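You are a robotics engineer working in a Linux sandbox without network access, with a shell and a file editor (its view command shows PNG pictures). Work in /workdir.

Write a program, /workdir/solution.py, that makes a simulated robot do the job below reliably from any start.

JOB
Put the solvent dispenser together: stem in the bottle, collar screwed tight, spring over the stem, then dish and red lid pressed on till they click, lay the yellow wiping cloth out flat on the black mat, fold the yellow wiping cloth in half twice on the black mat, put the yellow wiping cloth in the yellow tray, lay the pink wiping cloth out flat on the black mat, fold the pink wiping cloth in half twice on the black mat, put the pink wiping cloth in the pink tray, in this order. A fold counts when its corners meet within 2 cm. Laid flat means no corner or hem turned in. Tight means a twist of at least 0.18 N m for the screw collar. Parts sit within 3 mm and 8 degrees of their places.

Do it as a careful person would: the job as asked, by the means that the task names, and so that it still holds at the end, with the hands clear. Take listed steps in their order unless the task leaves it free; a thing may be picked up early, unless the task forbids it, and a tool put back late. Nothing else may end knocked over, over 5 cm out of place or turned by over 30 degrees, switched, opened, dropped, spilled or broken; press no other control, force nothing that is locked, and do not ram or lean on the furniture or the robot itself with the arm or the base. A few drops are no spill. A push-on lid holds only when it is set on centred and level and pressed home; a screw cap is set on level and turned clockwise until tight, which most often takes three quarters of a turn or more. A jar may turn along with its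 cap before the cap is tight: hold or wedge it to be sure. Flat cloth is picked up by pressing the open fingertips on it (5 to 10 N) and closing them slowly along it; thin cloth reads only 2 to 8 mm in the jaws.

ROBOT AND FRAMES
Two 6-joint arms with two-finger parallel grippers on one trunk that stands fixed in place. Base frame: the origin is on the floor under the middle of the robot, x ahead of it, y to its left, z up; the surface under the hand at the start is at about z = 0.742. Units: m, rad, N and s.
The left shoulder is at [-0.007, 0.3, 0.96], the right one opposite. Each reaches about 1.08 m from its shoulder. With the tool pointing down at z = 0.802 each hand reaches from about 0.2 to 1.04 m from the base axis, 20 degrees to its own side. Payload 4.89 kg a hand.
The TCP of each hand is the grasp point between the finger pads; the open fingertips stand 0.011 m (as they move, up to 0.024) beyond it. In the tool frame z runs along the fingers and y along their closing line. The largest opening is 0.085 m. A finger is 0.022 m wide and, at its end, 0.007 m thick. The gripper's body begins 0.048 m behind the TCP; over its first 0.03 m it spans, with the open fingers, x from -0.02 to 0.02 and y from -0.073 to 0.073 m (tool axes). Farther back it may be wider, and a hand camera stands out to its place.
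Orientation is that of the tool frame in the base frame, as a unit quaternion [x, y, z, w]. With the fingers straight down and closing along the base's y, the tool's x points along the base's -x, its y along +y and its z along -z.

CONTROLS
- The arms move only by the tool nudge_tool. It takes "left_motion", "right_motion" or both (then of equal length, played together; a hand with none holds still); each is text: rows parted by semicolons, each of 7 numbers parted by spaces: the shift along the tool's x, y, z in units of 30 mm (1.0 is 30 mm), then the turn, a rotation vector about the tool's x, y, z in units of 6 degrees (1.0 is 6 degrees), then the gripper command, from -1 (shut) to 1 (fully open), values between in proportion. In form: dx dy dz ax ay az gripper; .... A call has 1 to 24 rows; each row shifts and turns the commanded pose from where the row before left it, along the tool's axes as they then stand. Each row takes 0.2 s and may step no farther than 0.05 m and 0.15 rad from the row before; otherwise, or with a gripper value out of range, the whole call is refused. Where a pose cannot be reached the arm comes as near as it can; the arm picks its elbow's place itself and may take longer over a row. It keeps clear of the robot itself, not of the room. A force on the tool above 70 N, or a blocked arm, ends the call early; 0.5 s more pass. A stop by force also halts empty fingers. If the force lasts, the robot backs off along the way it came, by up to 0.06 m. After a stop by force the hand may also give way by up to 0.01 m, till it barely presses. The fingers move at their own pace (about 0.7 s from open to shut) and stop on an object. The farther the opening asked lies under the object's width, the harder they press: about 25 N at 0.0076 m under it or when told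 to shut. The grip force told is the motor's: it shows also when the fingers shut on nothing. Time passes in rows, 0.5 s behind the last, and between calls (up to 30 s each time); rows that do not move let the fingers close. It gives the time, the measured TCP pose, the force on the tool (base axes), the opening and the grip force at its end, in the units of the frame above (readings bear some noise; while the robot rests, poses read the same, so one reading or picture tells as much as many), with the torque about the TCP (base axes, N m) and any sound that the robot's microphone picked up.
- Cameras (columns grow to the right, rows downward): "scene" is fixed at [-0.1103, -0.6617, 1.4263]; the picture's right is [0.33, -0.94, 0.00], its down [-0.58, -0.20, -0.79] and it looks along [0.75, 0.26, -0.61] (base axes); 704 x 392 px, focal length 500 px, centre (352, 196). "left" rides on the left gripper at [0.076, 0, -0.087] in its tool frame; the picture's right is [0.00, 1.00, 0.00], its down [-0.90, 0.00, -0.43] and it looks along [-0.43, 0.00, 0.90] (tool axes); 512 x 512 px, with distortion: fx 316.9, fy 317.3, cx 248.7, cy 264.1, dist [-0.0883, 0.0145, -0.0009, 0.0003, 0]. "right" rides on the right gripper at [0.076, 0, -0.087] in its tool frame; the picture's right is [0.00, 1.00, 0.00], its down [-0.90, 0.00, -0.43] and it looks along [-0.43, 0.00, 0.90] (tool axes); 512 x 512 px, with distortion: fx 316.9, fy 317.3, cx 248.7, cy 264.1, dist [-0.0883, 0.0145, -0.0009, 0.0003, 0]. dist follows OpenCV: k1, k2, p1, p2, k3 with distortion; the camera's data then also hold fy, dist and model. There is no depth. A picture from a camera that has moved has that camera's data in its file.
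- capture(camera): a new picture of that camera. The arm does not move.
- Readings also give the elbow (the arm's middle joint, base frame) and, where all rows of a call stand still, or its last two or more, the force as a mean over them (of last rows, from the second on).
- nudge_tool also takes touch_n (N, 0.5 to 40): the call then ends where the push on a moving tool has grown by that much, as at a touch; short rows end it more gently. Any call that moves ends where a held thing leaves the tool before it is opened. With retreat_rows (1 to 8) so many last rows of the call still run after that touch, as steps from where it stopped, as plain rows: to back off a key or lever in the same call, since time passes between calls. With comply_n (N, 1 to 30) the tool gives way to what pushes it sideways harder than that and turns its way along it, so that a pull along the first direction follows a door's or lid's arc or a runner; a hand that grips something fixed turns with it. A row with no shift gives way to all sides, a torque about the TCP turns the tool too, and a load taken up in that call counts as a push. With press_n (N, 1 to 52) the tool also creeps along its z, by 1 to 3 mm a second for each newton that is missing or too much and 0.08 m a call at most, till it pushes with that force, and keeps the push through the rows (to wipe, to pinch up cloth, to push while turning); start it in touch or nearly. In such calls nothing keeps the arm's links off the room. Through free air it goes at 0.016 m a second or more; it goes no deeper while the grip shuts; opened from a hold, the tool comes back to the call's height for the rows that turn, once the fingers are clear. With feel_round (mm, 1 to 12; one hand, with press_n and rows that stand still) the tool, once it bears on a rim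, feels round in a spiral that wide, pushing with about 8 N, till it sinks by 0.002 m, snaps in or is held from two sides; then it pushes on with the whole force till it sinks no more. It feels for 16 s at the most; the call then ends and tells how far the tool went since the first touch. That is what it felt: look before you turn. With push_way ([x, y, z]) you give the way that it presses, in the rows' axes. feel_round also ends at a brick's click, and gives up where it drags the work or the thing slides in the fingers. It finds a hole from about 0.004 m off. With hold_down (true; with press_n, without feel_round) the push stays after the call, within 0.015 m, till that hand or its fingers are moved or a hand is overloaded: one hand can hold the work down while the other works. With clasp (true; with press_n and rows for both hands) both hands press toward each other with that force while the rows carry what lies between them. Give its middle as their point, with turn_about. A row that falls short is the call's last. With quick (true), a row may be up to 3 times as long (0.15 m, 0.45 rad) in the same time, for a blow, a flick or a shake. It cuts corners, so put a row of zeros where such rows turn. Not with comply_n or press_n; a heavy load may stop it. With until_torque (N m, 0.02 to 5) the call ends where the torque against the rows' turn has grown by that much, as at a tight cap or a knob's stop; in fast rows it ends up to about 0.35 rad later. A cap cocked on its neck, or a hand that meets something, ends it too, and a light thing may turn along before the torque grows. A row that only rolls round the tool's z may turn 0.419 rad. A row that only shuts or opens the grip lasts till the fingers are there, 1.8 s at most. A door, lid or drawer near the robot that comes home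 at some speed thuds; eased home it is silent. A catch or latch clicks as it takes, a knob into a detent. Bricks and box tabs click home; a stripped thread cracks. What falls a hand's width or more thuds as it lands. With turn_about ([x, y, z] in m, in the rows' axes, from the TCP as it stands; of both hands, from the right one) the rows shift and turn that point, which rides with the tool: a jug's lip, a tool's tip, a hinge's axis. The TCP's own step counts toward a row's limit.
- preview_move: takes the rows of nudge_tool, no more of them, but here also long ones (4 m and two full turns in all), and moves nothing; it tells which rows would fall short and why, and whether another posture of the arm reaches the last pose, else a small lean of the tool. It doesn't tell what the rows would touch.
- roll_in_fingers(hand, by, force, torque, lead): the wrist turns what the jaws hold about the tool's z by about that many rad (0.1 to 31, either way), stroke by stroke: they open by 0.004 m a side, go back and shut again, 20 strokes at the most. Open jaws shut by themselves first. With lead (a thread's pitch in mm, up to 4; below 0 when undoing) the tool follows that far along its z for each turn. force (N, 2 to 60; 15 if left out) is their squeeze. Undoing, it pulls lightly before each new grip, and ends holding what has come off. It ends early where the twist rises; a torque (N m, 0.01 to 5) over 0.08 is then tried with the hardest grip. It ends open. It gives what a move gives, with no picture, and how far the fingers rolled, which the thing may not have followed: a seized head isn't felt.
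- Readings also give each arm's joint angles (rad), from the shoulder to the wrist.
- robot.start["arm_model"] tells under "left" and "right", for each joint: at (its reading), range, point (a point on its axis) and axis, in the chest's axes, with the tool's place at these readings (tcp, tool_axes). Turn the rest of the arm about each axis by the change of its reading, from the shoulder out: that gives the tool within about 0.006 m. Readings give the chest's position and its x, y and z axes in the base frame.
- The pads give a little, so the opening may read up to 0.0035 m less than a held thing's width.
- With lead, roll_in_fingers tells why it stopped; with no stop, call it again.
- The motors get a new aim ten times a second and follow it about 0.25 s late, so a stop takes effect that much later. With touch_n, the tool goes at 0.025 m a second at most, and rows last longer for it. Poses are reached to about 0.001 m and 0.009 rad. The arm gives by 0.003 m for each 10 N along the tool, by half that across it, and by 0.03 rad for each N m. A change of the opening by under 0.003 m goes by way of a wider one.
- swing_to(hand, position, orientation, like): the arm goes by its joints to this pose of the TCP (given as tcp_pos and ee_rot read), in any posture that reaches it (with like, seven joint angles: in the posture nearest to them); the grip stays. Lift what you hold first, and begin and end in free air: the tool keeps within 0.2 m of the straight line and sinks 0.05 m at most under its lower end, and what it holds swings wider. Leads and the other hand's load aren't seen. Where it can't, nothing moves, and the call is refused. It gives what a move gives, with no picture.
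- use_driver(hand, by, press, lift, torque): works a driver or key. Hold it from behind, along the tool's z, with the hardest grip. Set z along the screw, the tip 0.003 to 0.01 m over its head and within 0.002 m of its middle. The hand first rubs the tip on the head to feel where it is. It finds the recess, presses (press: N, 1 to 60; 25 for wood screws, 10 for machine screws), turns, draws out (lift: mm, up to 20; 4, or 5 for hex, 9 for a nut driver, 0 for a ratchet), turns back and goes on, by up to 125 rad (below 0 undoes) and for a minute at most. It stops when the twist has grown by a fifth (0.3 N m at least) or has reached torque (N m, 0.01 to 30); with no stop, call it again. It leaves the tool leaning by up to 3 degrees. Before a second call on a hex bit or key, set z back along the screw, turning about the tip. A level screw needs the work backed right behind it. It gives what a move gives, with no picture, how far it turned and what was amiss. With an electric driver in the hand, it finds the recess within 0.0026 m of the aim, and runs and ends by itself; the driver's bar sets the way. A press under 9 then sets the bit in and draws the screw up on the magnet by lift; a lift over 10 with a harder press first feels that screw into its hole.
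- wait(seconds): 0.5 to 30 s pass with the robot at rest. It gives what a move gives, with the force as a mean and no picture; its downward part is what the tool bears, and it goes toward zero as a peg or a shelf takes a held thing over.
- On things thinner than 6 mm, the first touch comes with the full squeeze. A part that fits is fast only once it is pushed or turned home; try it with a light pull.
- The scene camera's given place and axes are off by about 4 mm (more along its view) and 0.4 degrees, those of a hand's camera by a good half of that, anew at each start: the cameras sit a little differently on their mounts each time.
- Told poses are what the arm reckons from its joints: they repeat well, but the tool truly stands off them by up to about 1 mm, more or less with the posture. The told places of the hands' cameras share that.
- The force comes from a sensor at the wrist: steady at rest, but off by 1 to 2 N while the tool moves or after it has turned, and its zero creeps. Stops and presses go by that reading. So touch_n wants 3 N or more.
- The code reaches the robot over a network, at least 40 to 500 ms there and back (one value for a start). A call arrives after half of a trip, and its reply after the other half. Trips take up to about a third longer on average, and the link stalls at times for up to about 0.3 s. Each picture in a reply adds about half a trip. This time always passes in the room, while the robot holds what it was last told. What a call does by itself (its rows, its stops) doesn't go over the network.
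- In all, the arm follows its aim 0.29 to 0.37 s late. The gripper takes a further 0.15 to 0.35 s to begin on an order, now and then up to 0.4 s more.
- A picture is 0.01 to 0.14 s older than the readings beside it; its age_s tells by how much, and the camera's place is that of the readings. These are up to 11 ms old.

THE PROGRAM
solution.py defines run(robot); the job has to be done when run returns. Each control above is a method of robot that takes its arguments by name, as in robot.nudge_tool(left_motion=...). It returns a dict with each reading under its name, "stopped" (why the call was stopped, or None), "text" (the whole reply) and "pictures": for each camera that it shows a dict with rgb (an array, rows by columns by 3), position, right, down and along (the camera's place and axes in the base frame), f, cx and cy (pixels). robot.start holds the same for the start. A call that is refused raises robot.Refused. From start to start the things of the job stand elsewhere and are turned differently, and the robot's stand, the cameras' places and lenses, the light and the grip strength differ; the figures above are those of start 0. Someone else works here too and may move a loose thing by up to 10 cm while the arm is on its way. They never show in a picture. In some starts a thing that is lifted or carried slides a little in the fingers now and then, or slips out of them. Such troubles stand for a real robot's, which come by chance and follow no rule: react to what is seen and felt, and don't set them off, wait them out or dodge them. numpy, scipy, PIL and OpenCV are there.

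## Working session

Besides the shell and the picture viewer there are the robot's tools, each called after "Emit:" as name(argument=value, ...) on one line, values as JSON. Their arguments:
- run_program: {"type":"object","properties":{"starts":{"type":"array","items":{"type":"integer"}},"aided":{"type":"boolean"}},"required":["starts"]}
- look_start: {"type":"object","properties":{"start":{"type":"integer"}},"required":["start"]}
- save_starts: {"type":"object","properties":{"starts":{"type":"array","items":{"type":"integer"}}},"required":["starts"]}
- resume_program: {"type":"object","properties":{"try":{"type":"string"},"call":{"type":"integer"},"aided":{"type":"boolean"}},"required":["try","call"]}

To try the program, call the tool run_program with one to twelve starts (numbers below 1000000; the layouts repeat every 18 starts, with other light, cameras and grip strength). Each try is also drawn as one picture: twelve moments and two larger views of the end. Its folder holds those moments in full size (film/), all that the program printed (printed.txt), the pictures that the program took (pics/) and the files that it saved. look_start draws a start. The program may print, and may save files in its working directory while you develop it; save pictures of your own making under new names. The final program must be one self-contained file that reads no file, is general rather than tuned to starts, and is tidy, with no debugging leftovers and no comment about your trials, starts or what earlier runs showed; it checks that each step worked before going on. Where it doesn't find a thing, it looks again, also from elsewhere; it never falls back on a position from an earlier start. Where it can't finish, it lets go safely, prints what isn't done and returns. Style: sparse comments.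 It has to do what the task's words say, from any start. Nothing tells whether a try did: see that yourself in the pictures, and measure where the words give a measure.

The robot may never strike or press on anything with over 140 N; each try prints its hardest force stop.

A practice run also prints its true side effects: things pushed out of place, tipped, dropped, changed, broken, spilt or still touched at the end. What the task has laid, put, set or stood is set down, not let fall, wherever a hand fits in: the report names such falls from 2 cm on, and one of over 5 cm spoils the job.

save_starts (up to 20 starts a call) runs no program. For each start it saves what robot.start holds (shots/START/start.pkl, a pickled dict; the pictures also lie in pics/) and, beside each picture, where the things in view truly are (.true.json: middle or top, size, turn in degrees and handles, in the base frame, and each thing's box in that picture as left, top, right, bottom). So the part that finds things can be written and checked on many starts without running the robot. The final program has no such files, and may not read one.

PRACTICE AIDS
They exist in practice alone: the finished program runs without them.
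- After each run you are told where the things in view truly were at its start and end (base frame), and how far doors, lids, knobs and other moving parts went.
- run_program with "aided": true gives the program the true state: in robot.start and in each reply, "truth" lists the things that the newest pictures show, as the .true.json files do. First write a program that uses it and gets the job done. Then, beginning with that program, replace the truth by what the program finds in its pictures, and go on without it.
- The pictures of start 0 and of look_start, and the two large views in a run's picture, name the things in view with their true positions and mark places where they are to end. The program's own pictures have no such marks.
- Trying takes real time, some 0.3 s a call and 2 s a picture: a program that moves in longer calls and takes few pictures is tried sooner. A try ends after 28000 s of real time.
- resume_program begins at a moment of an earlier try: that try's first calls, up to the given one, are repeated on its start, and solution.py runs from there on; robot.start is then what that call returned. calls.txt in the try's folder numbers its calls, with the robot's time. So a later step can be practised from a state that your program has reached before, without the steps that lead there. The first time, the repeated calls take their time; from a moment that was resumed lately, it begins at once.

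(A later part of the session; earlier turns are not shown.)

View /workdir/tmp/sc0.png

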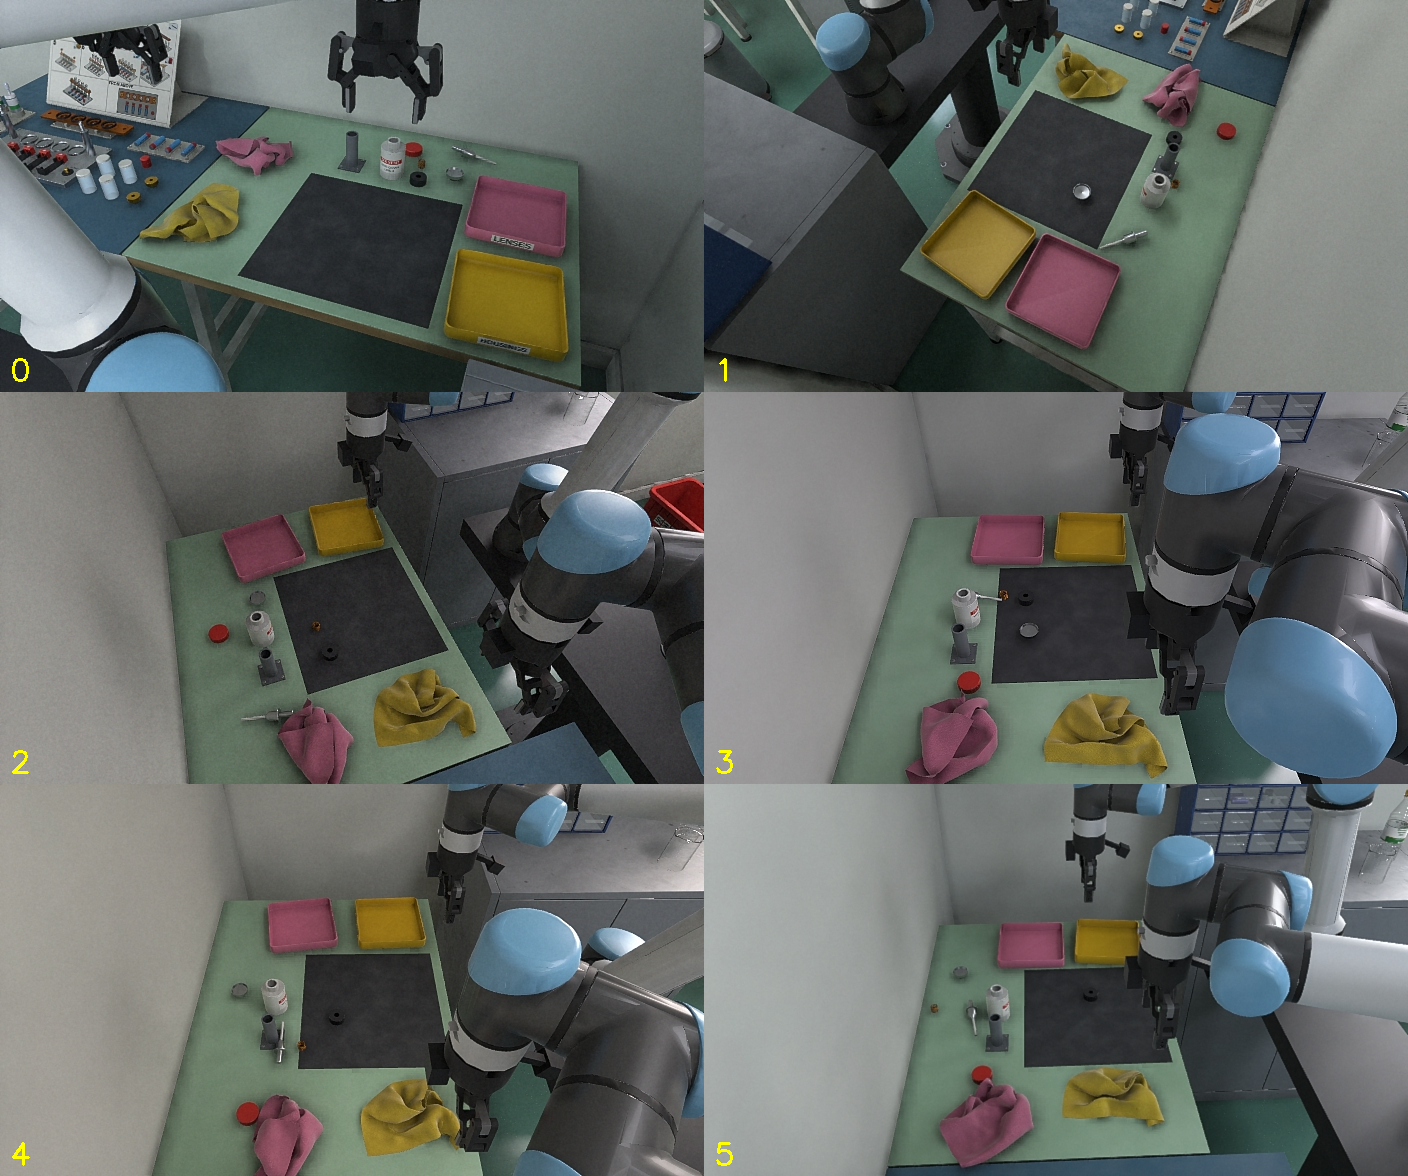

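View /workdir/tmp/sc1.png

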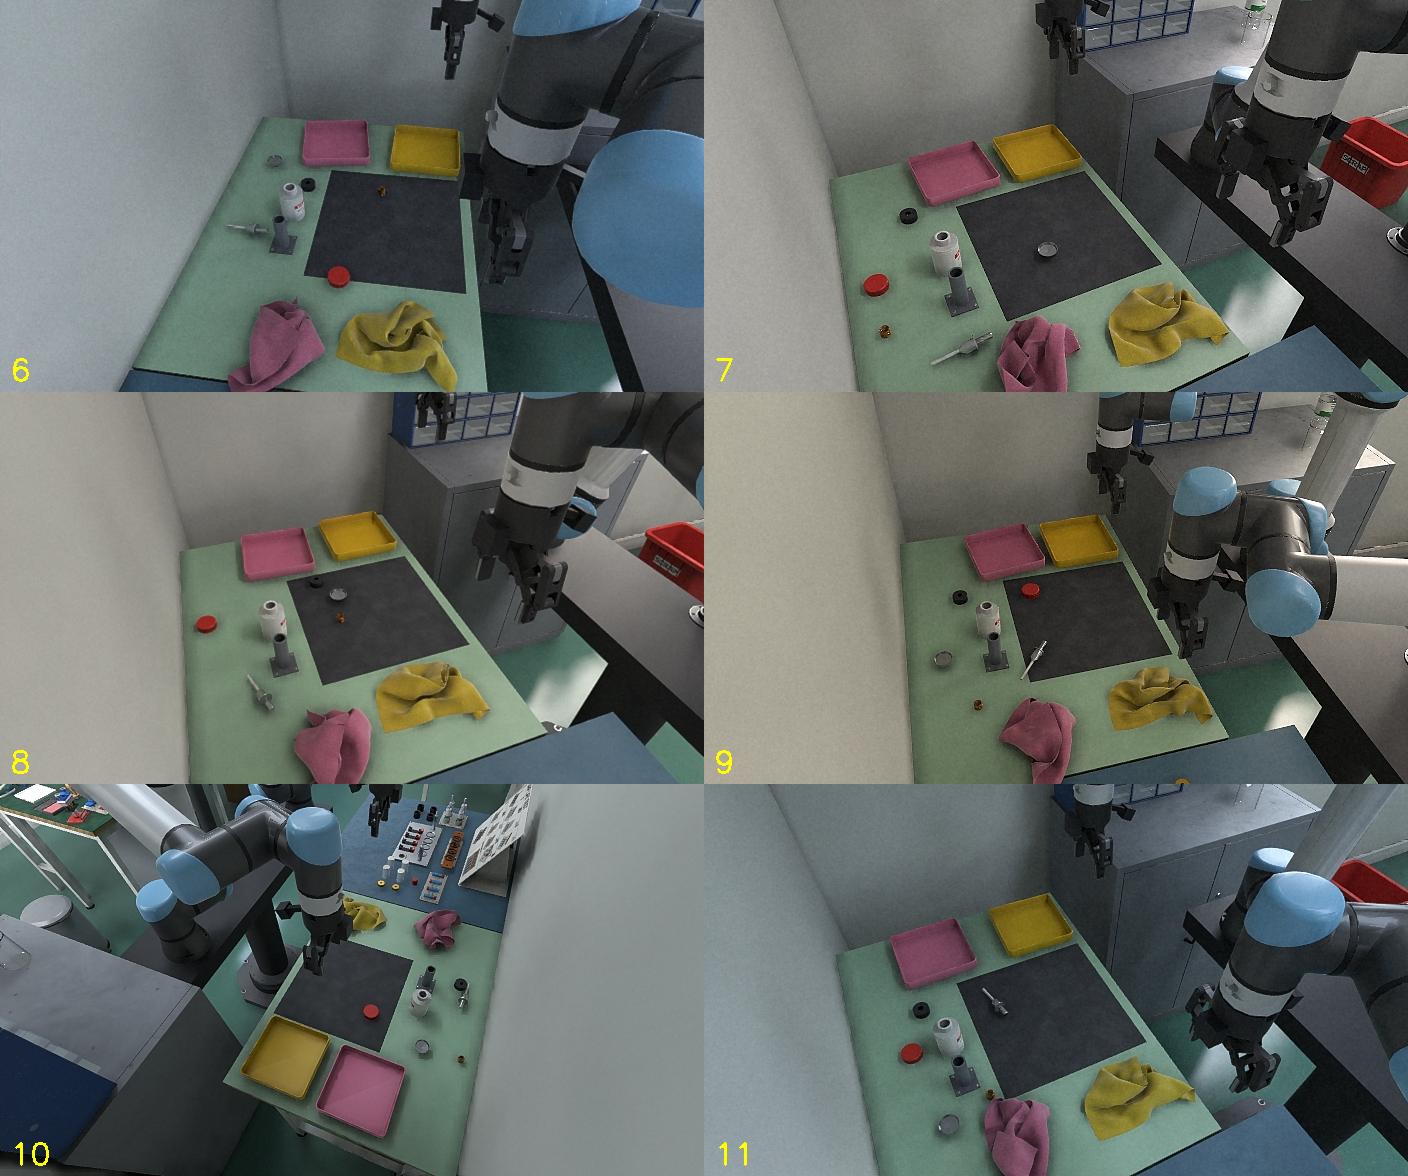

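View /workdir/tmp/sc2.png

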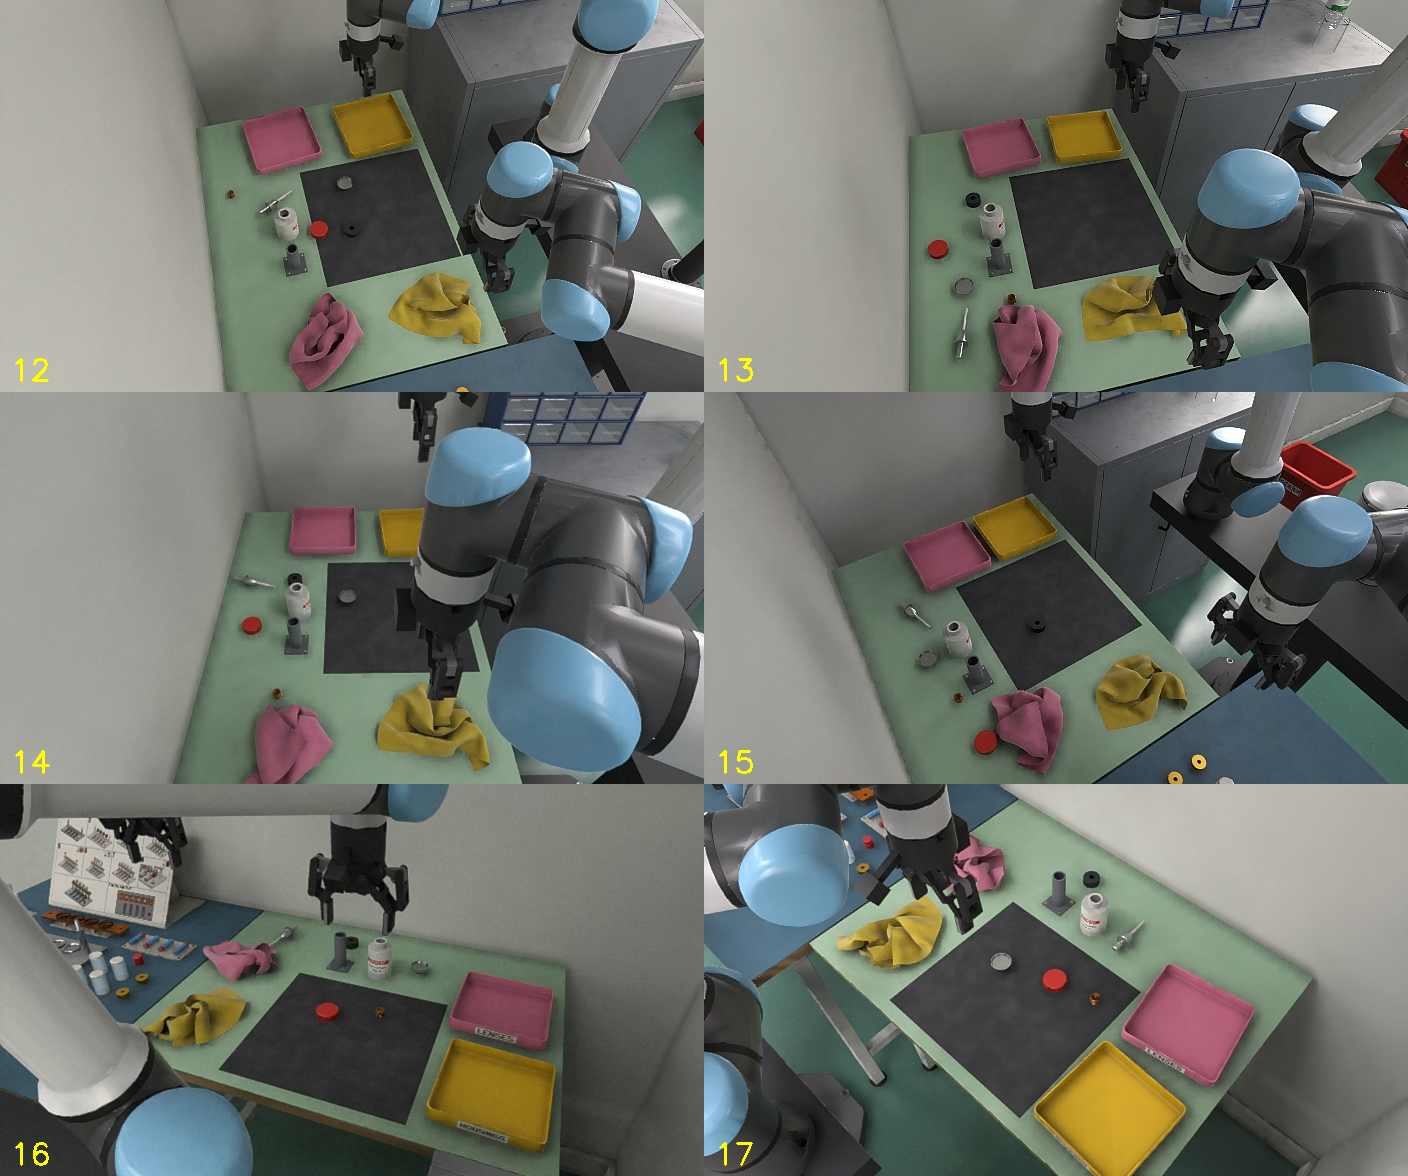

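```bash
cd /workdir
cat > solution.py <<'E'
import numpy as np, cv2
from scipy.spatial.transform import Rotation as Rot

def down(yaw=0.0, tilt=0.0):
    return Rot.from_euler('z', yaw).as_matrix() @ Rot.from_euler('y', -tilt).as_matrix() @ np.diag([-1., 1, -1])

class B:
    def __init__(s, robot):
        s.r = robot; s.last = robot.start; s.g = {'left':1,'right':1}
    def pose(s,h):
        return np.array(s.last[h+'_tcp_pos']), Rot.from_quat(s.last[h+'_ee_rot']).as_matrix()
    def move(s,h,p,R,g=None,step=0.045,**kw):
        if g is not None: s.g[h]=g
        p0,R0=s.pose(h); p=np.array(p,float)
        rv=Rot.from_matrix(R0.T@R).as_rotvec()
        n=max(1,int(np.ceil(max(np.linalg.norm(p-p0)/step,np.linalg.norm(rv)/0.14))))
        rows=[];Rc=R0
        for i in range(n):
            d=Rc.T@(p-p0)/n
            rows.append(' '.join('%.4f'%v for v in [*(d/0.03),*(rv/n/np.radians(6)),s.g[h]]))
            Rc=Rc@Rot.from_rotvec(rv/n).as_matrix()
        for i in range(0,n,24):
            s.last=s.r.nudge_tool(**{h+'_motion':';'.join(rows[i:i+24])},**kw)
        p1,R1=s.pose(h)
        print(h,'err',np.round(p1-p,4),np.round(Rot.from_matrix(R1.T@R).as_rotvec(),4),s.last['stopped'],list(s.last['pictures']),s.last['time_s'])
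        return s.last

def run(robot):
    b=B(robot)
    r=b.move('right',[0.80,-0.45,1.0],down())
    print(r['text']); print(r.keys())
    r=robot.capture(camera='right'); print(r['text']); print(r.keys())
    b.move('right',[0.83,-0.40,0.88],down()); robot.capture(camera='right')
    b.move('right',[0.90,-0.49,0.88],down()); 
    b.move('right',[0.90,-0.53,0.81],down()); robot.capture(camera='right')
    b.move('right',[0.96,-0.61,0.80],down()); robot.capture(camera='right')
    b.move('right',[0.86,-0.58,0.79],down()); robot.capture(camera='right')
    b.move('right',[0.80,-0.53,0.79],down()); robot.capture(camera='right')
    b.move('right',[0.70,-0.53,0.90],down()); 
    b.move('right',[0.74,-0.42,0.83],down(0,0.9)); robot.capture(camera='right')
    b.move('right',[0.70,-0.42,0.95],down(0,0)); 
    b.move('left',[0.6,-0.08,0.95],down()); r=robot.capture(camera='left')
    print(r.get('truth'))
E
```

```text
(no output)
```

Emit:
run_program(starts=[0], aided=true)

```text
start 0: the program ran to its end; ended at 20 s after 19 calls; force stops 0; side effects: none; picture: runs/002_start0/film.png
truly, at the start (base frame, m): pump stem middle [0.967, -0.609, 0.751], turned 172.0 degrees; bronze spring middle [0.89, -0.495, 0.748], turned 4.0 degrees; screw collar middle [0.825, -0.502, 0.749], turned 12.0 degrees; steel dish middle [0.868, -0.578, 0.749], turned 90.0 degrees; red dust lid middle [0.947, -0.46, 0.748], turned 152.0 degrees; yellow wiping cloth middle [0.534, -0.106, 0.755], its own corners [[0.466, -0.011, 0.74], [0.477, -0.12, 0.741], [0.483, -0.166, 0.755], [0.662, -0.058, 0.741]], 33% lying open; black mat top [0.6, -0.435, 0.742], turned -90.0 degrees; yellow tray top [0.517, -0.729, 0.744], turned -86.0 degrees; pink wiping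 cloth middle [0.79, -0.099, 0.758], its own corners [[0.779, -0.095, 0.741], [0.834, -0.173, 0.779], [0.75, -0.104, 0.774], [0.823, -0.014, 0.741]], 25% lying open; pink tray top [0.766, -0.727, 0.744], turned -90.0 degrees; brass thumb nut middle [0.545, 0.067, 0.748], turned -90.0 degrees; mist hood middle [0.545, 0.128, 0.765], turned -90.0 degrees; brass thumb nut middle [0.607, 0.067, 0.748], turned -90.0 degrees; mist hood middle [0.607, 0.128, 0.765], turned -90.0 degrees; mist hood middle [0.545, 0.19, 0.765], turned -90.0 degrees; red link plug middle [0.67, 0.13, 0.752], turned -90.0 degrees
truly, at the end (base frame, m): pump stem middle [0.967, -0.609, 0.751], turned 172.0 degrees; bronze spring middle [0.89, -0.495, 0.748], turned 4.0 degrees; screw collar middle [0.825, -0.502, 0.749], turned 12.0 degrees; steel dish middle [0.868, -0.578, 0.749], turned 90.0 degrees; red dust lid middle [0.947, -0.46, 0.748], turned 152.0 degrees; yellow wiping cloth middle [0.534, -0.106, 0.755], its own corners [[0.466, -0.011, 0.74], [0.477, -0.12, 0.741], [0.483, -0.166, 0.755], [0.662, -0.058, 0.741]], 33% lying open; black mat top [0.6, -0.435, 0.742], turned -90.0 degrees; yellow tray top [0.517, -0.729, 0.744], turned -86.0 degrees; pink wiping cloth middle [0.79, -0.099, 0.758], its own corners [[0.779, -0.095, 0.741], [0.834, -0.173, 0.779], [0.75, -0.104, 0.774], [0.823, -0.014, 0.741]], 25% lying open; pink tray top [0.766, -0.727, 0.744], turned -90.0 degrees; dispenser bottle middle [0.84, -0.435, 0.786], turned -90.0 degrees; brass thumb nut middle [0.607, 0.067, 0.748], turned -90.0 degrees; brass thumb nut middle [0.545, 0.067, 0.748], turned -90.0 degrees; mist hood middle [0.607, 0.128, 0.765], turned -90.0 degrees; mist hood middle [0.545, 0.128, 0.765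], turned -90.0 degrees; blue battery cell middle [0.75, 0.064, 0.753], turned -90.0 degrees

[{'name': 'pump stem', 'centre': [0.967, -0.609, 0.751], 'size': [0.03, 0.03, 0.114], 'yaw': 172.0, 'tilt': 82, 'foot_top_z': [0.728, 0.774]}, {'name': 'bronze spring', 'centre': [0.89, -0.495, 0.748], 'size': [0.018, 0.018, 0.017], 'yaw': 4.0, 'tilt': 0, 'foot_top_z': [0.74, 0.757]}, {'name': 'screw collar', 'centre': [0.825, -0.502, 0.749], 'size': [0.039, 0.039, 0.018], 'yaw': 12.0, 'tilt': 0, 'foot_top_z': [0.74, 0.758]}, {'name': 'steel dish', 'centre': [0.868, -0.578, 0.749], 'size': [0.042, 0.042, 0.019], 'yaw': 90.0, 'tilt': 0, 'foot_top_z': [0.74, 0.759]}, {'name': 'red dust lid', 'centre': [0.947, -0.46, 0.748], 'size': [0.047, 0.047, 0.016], 'yaw': 152.0, 'tilt': 0, 'foot_top_z': [0.74, 0.756]}, {'name': 'yellow wiping cloth', 'centre': [0.534, -0.106, 0.755], 'corners': [[0.483, -0.166, 0.755], [0.632, -0.143, 0.764], [0.662, -0.058, 0.741], [0.454, -0.019, 0.742]], 'top_z': 0.786, 'own_corners': [[0.466, -0.011, 0.74], [0.477, -0.12, 0.741], [0.483, -0.166, 0.755], [0.662, -0.058, 0.741]], 'lies_open': 0.33}, {'name': 'black mat', 'top': [0.6, -0.435, 0.742], 'size': [0.356, 0.346], 'yaw': -90.0}, {'name': 'yellow tray', 'top': [0.517, -0.729, 0.744], 'size': [0.184, 0.184], 'yaw': -86.0}, {'name': 'pink wiping cloth', 'centre': [0.79, -0.099, 0.758], 'corners': [[0.72, -0.135, 0.741], [0.819, -0.188, 0.744], [0.835, -0.005, 0.752], [0.794, 0.014, 0.741]], 'top_z': 0.797, 'own_corners': [[0.779, -0.095, 0.741], [0.834, -0.173, 0.779], [0.75, -0.104, 0.774], [0.823, -0.014, 0.741]], 'lies_open': 0.25}, {'name': 'pink tray', 'top': [0.766, -0.727, 0.744], 'size': [0.184, 0.184], 'yaw': -90.0}, {'name': 'dispenser bottle', 'centre': [0.84, -0.435, 0.786], 'size': [0.056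, 0.056, 0.092], 'yaw': -90.0, 'tilt': 0, 'foot_top_z': [0.74, 0.832]}, {'name': 'brass thumb nut', 'centre': [0.607, 0.067, 0.748], 'size': [0.028, 0.028, 0.016], 'yaw': -90.0, 'tilt': 0, 'foot_top_z': [0.74, 0.756]}, {'name': 'brass thumb nut', 'centre': [0.545, 0.067, 0.748], 'size': [0.028, 0.028, 0.016], 'yaw': -90.0, 'tilt': 0, 'foot_top_z': [0.74, 0.756]}, {'name': 'mist hood', 'centre': [0.607, 0.128, 0.765], 'size': [0.029, 0.029, 0.05], 'yaw': -90.0, 'tilt': 0, 'foot_top_z': [0.74, 0.79]}, {'name': 'mist hood', 'centre': [0.545, 0.128, 0.765], 'size': [0.029, 0.029, 0.05], 'yaw': -90.0, 'tilt': 0, 'foot_top_z': [0.74, 0.79]}, {'name': 'blue battery cell', 'centre': [0.75, 0.064, 0.753], 'size': [0.015, 0.05, 0.014], 'yaw': -90.0, 'tilt': 0, 'foot_top_z': [0.746, 0.76]}]
```

```bash
cd /workdir; ls -R runs/002_start0 | head -60; cat runs/002_start0/calls.txt | cut -c1-200; cut -c1-300 runs/002_start0/printed.txt | head -70
```

```text
runs/002_start0:
calls.txt
film
film.png
pics
printed.txt
solution.py

runs/002_start0/film:
00_0s.png
01_0s.png
02_6s.png
03_6s.png
04_6s.png
05_12s.png
06_12s.png
07_18s.png
08_18s.png
09_18s.png
10_20s.png
11_20s.png

runs/002_start0/pics:
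000_left.json
000_left.png
000_right.json
000_right.png
000_scene.json
000_scene.png
002_right.json
002_right.png
004_right.json
004_right.png
008_right.json
008_right.png
010_right.json
010_right.png
012_right.json
012_right.png
015_right.json
015_right.png
018_right.json
018_right.png
022_left.json
022_left.png
1 2.5 s nudge_tool
2 2.6 s capture
3 4.0 s nudge_tool
4 4.2 s capture
5 5.6 s nudge_tool
6 6.7 s nudge_tool
7 6.9 s capture
8 8.3 s nudge_tool
9 8.5 s capture
10 10.2 s nudge_tool
11 10.4 s capture
12 11.6 s nudge_tool
13 11.8 s capture
14 13.4 s nudge_tool
15 15.5 s nudge_tool
16 15.7 s capture
17 17.9 s nudge_tool
18 19.3 s nudge_tool
19 19.4 s capture
right err [ 0.0006 -0.0002 -0.0004] [-0.004 -0.002  0.002] None [] 2.5
time_s: 2.5
left_tcp_pos: [0.5605, -0.0135, 1.0452]
left_ee_rot: [-0.001, 1.0, 0.0, 0.0]
left_ft_force: [0.4, 0.0, -0.1]
left_torque: [-0.01, 0.06, -0.02]
left_finger_gap: 0.0851
left_grip_force: 0.1
left_joint angles: [0.51, 0.391, 0.0, 1.349, 1.738, 1.571, 0.511]
left_elbow: [0.1981, 0.3351, 1.3531]
right_tcp_pos: [0.8006, -0.4502, 0.9996]
right_ee_rot: [-0.001, 1.0, -0.002, -0.001]
right_ft_force: [-0.3, 0.2, -0.3]
right_torque: [-0.03, -0.06, 0.0]
right_finger_gap: 0.0851
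right_grip_force: 0.1
right_joint angles: [-0.222, 0.607, 0.0, 1.134, 1.742, 1.574, -0.223]
right_elbow: [0.2991, -0.467, 1.3091]
right joints allow a turn about the tool's z of: [3.142, -2.793]
chest position: [0.0002, 0.0001, 0.9604]
chest axes: [[1.0, 0.0002, -0.0001], [-0.0002, 1.0, 0.0001], [0.0001, -0.0001, 1.0]]
dict_keys(['stopped', 'text', 'time_s', 'left_tcp_pos', 'left_ee_rot', 'left_ft_force', 'left_torque', 'left_finger_gap', 'left_grip_force', 'left_joint angles', 'left_elbow', 'right_tcp_pos', 'right_ee_rot', 'right_ft_force', 'right_torque', 'right_finger_gap', 'right_grip_force', 'right_joint angl
taken
dict_keys(['stopped', 'text', 'taken', 'truth', 'pictures'])
right err [-0.0006  0.0011  0.0008] [0.    0.002 0.002] None [] 4.0
right err [-0.0001 -0.0012  0.    ] [ 0.004  0.    -0.006] None [] 5.6
right err [-0.0003 -0.0003 -0.0004] [0.002 0.002 0.004] None [] 6.7
right err [-0.0001  0.0008  0.0005] [0.002 0.002 0.002] None [] 8.3
right err [-0.0005 -0.0005 -0.0003] [-0.002 -0.004 -0.006] None [] 10.2
right err [0.0001 0.0004 0.0001] [-0.004  0.     0.002] None [] 11.6
right err [ 0.0006  0.     -0.0006] [-0.002  0.     0.002] None [] 13.4
right err [ 0.0007 -0.0001  0.0016] [-0.0017 -0.0022 -0.0081] None [] 15.5
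right err [-0.0003  0.     -0.0004] [-0.006  0.004  0.008] None [] 17.9
left err [ 0.     -0.0001 -0.0004] [ 0.002 -0.002  0.   ] None [] 19.3
[{'name': 'pump stem', 'centre': [0.967, -0.609, 0.751], 'size': [0.03, 0.03, 0.114], 'yaw': 172.0, 'tilt': 82, 'foot_top_z': [0.728, 0.774]}, {'name': 'bronze spring', 'centre': [0.89, -0.495, 0.748], 'size': [0.018, 0.018, 0.017], 'yaw': 4.0, 'tilt': 0, 'foot_top_z': [0.74, 0.757]}, {'name': 'scre
```

```bash
cd /workdir; cat > mont.py <<'E'
import sys,cv2,numpy as np
# usage: mont.py out cols scale files...
out,cols,sc=sys.argv[1],int(sys.argv[2]),float(sys.argv[3])
ims=[]
for f in sys.argv[4:]:
    crop=None
    if '@' in f: f,c=f.split('@'); crop=list(map(int,c.split(',')))
    a=cv2.imread(f)
    if crop: a=a[crop[1]:crop[3],crop[0]:crop[2]]
    a=cv2.resize(a,None,fx=sc,fy=sc,interpolation=cv2.INTER_CUBIC if sc>1 else cv2.INTER_AREA)
    cv2.putText(a,f.split('/')[-1][:-4],(3,14),0,0.45,(0,255,255),1); ims.append(a)
H=max(a.shape[0] for a in ims);W=max(a.shape[1] for a in ims)
rows=(len(ims)+cols-1)//cols
M=np.zeros((rows*H,cols*W,3),np.uint8)
for i,a in enumerate(ims): M[i//cols*H:i//cols*H+a.shape[0],i%cols*W:i%cols*W+a.shape[1]]=a
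cv2.imwrite(out,M)
E
P=runs/002_start0/pics; python3 mont.py tmp/a.png 3 1 $P/002_right.png $P/004_right.png $P/008_right.png $P/010_right.png $P/012_right.png $P/018_right.png
```

```text
(no output)
```

View /workdir/tmp/a.png

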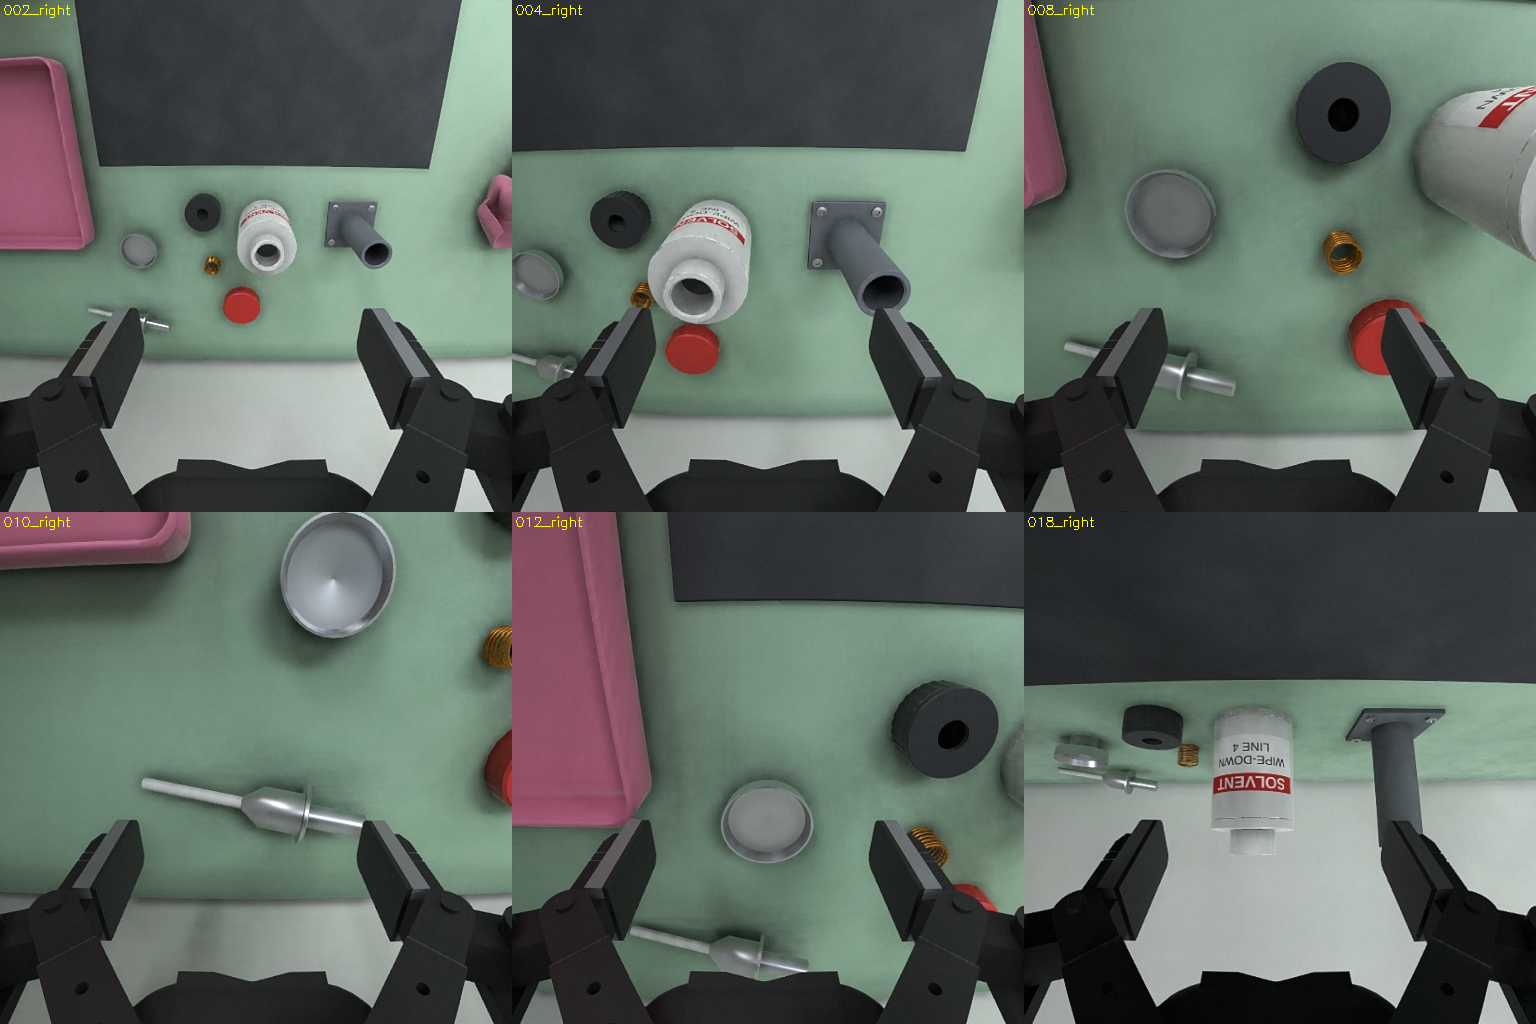

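```bash
cd /workdir; cat > cam.py <<'E'
import json,cv2,numpy as np
def load(f):
    d=json.load(open(f[:-4]+'.json')); d={k:(np.array(v) if isinstance(v,list) else v) for k,v in d.items()}
    d['rgb']=cv2.imread(f)[:,:,::-1].copy(); return d
def KD(c):
    return np.array([[c['f'],0,c['cx']],[0,c.get('fy',c['f']),c['cy']],[0,0,1.]]),np.array(c.get('dist',np.zeros(5)),float)
def rays(c,uv):
    K,D=KD(c); n=cv2.undistortPointsIter(np.array(uv,float).reshape(-1,1,2),K,D,None,None,(3,20,1e-9)).reshape(-1,2)
    return n[:,:1]*c['right']+n[:,1:]*c['down']+c['along']
def onz(c,uv,z):
    r=rays(c,uv); return c['position']+r*((z-c['position'][2])/r[:,2])[:,None]
def onx(c,uv,x):
    r=rays(c,uv); return c['position']+r*((x-c['position'][0])/r[:,0])[:,None]
def proj(c,P):
    K,D=KD(c); R=np.array([c['right'],c['down'],c['along']]); Q=(np.array(P,float).reshape(-1,3)-c['position'])@R.T
    return cv2.projectPoints(Q,np.zeros(3),np.zeros(3),K,D)[0].reshape(-1,2)
def plane(c,o,a,b,n,m,res):
    I,J=np.meshgrid(np.arange(n),np.arange(m))
    P=np.array(o)+I[...,None]*res*np.array(a)+J[...,None]*res*np.array(b)
    uv=proj(c,P).reshape(m,n,2).astype(np.float32)
    return cv2.remap(c['rgb'],uv[...,0],uv[...,1],cv2.INTER_CUBIC)
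def grid(im,step,col=(255,255,0)):
    im=im.copy()
    for i in range(0,im.shape[1],step): im[::4,i]=col
    for i in range(0,im.shape[0],step): im[i,::4]=col
    return im
E
python3 -c "
from cam import *
P='runs/002_start0/pics/'
c=load(P+'010_right.png')
t=np.radians(-8); a=np.array([np.sin(-t)*1,np.cos(t),0]); 
a=np.array([0.139,0.99,0.0]); a=a*np.cos(np.radians(8))+np.array([0,0,np.sin(np.radians(8))]); b=np.array([0.99,-0.139,0])
o=np.array([0.967,-0.609,0.751])-a*0.07-b*0.025
i1=grid(plane(c,o,a,b,1400,500,0.0001),100)
c=load(P+'018_right.png')
i2=grid(plane(c,[0.84,-0.30,0.85],[0,-1,0],[0,0,-1],1400,600,0.0002),50)
cv2.imwrite('tmp/a.png',np.vstack([i1,i2])[:,:,::-1])
"
```

```text
(no output)
```

View /workdir/tmp/a.png

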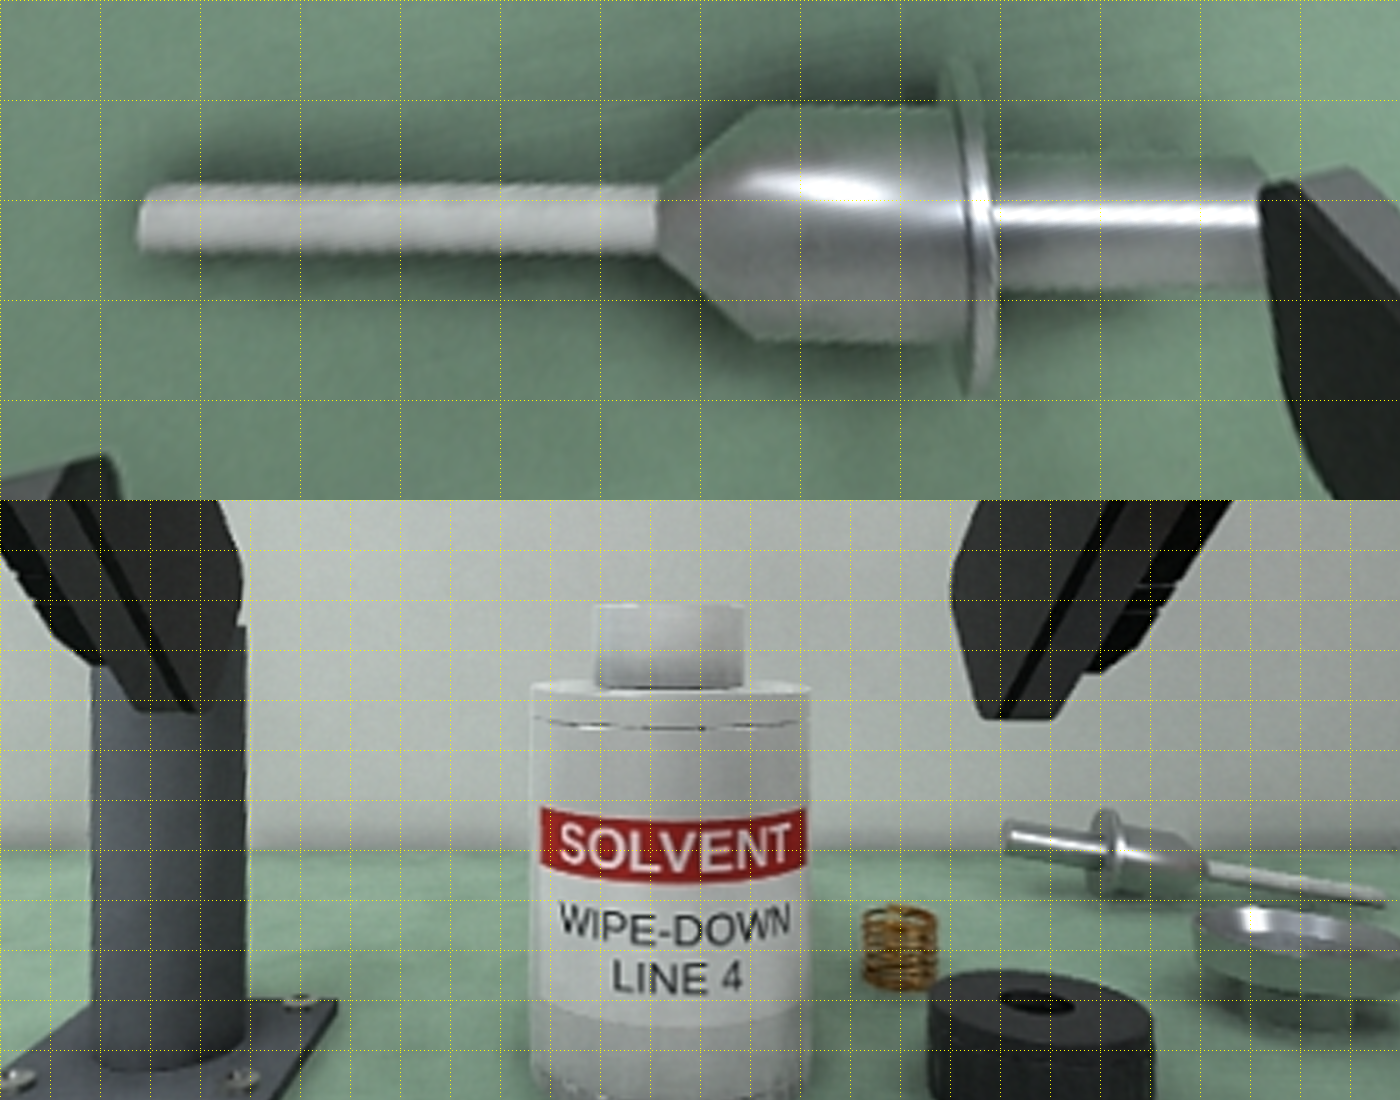

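```bash
cd /workdir
python3 mont.py tmp/a.png 1 2 runs/002_start0/pics/022_left.png
```

```text
(no output)
```

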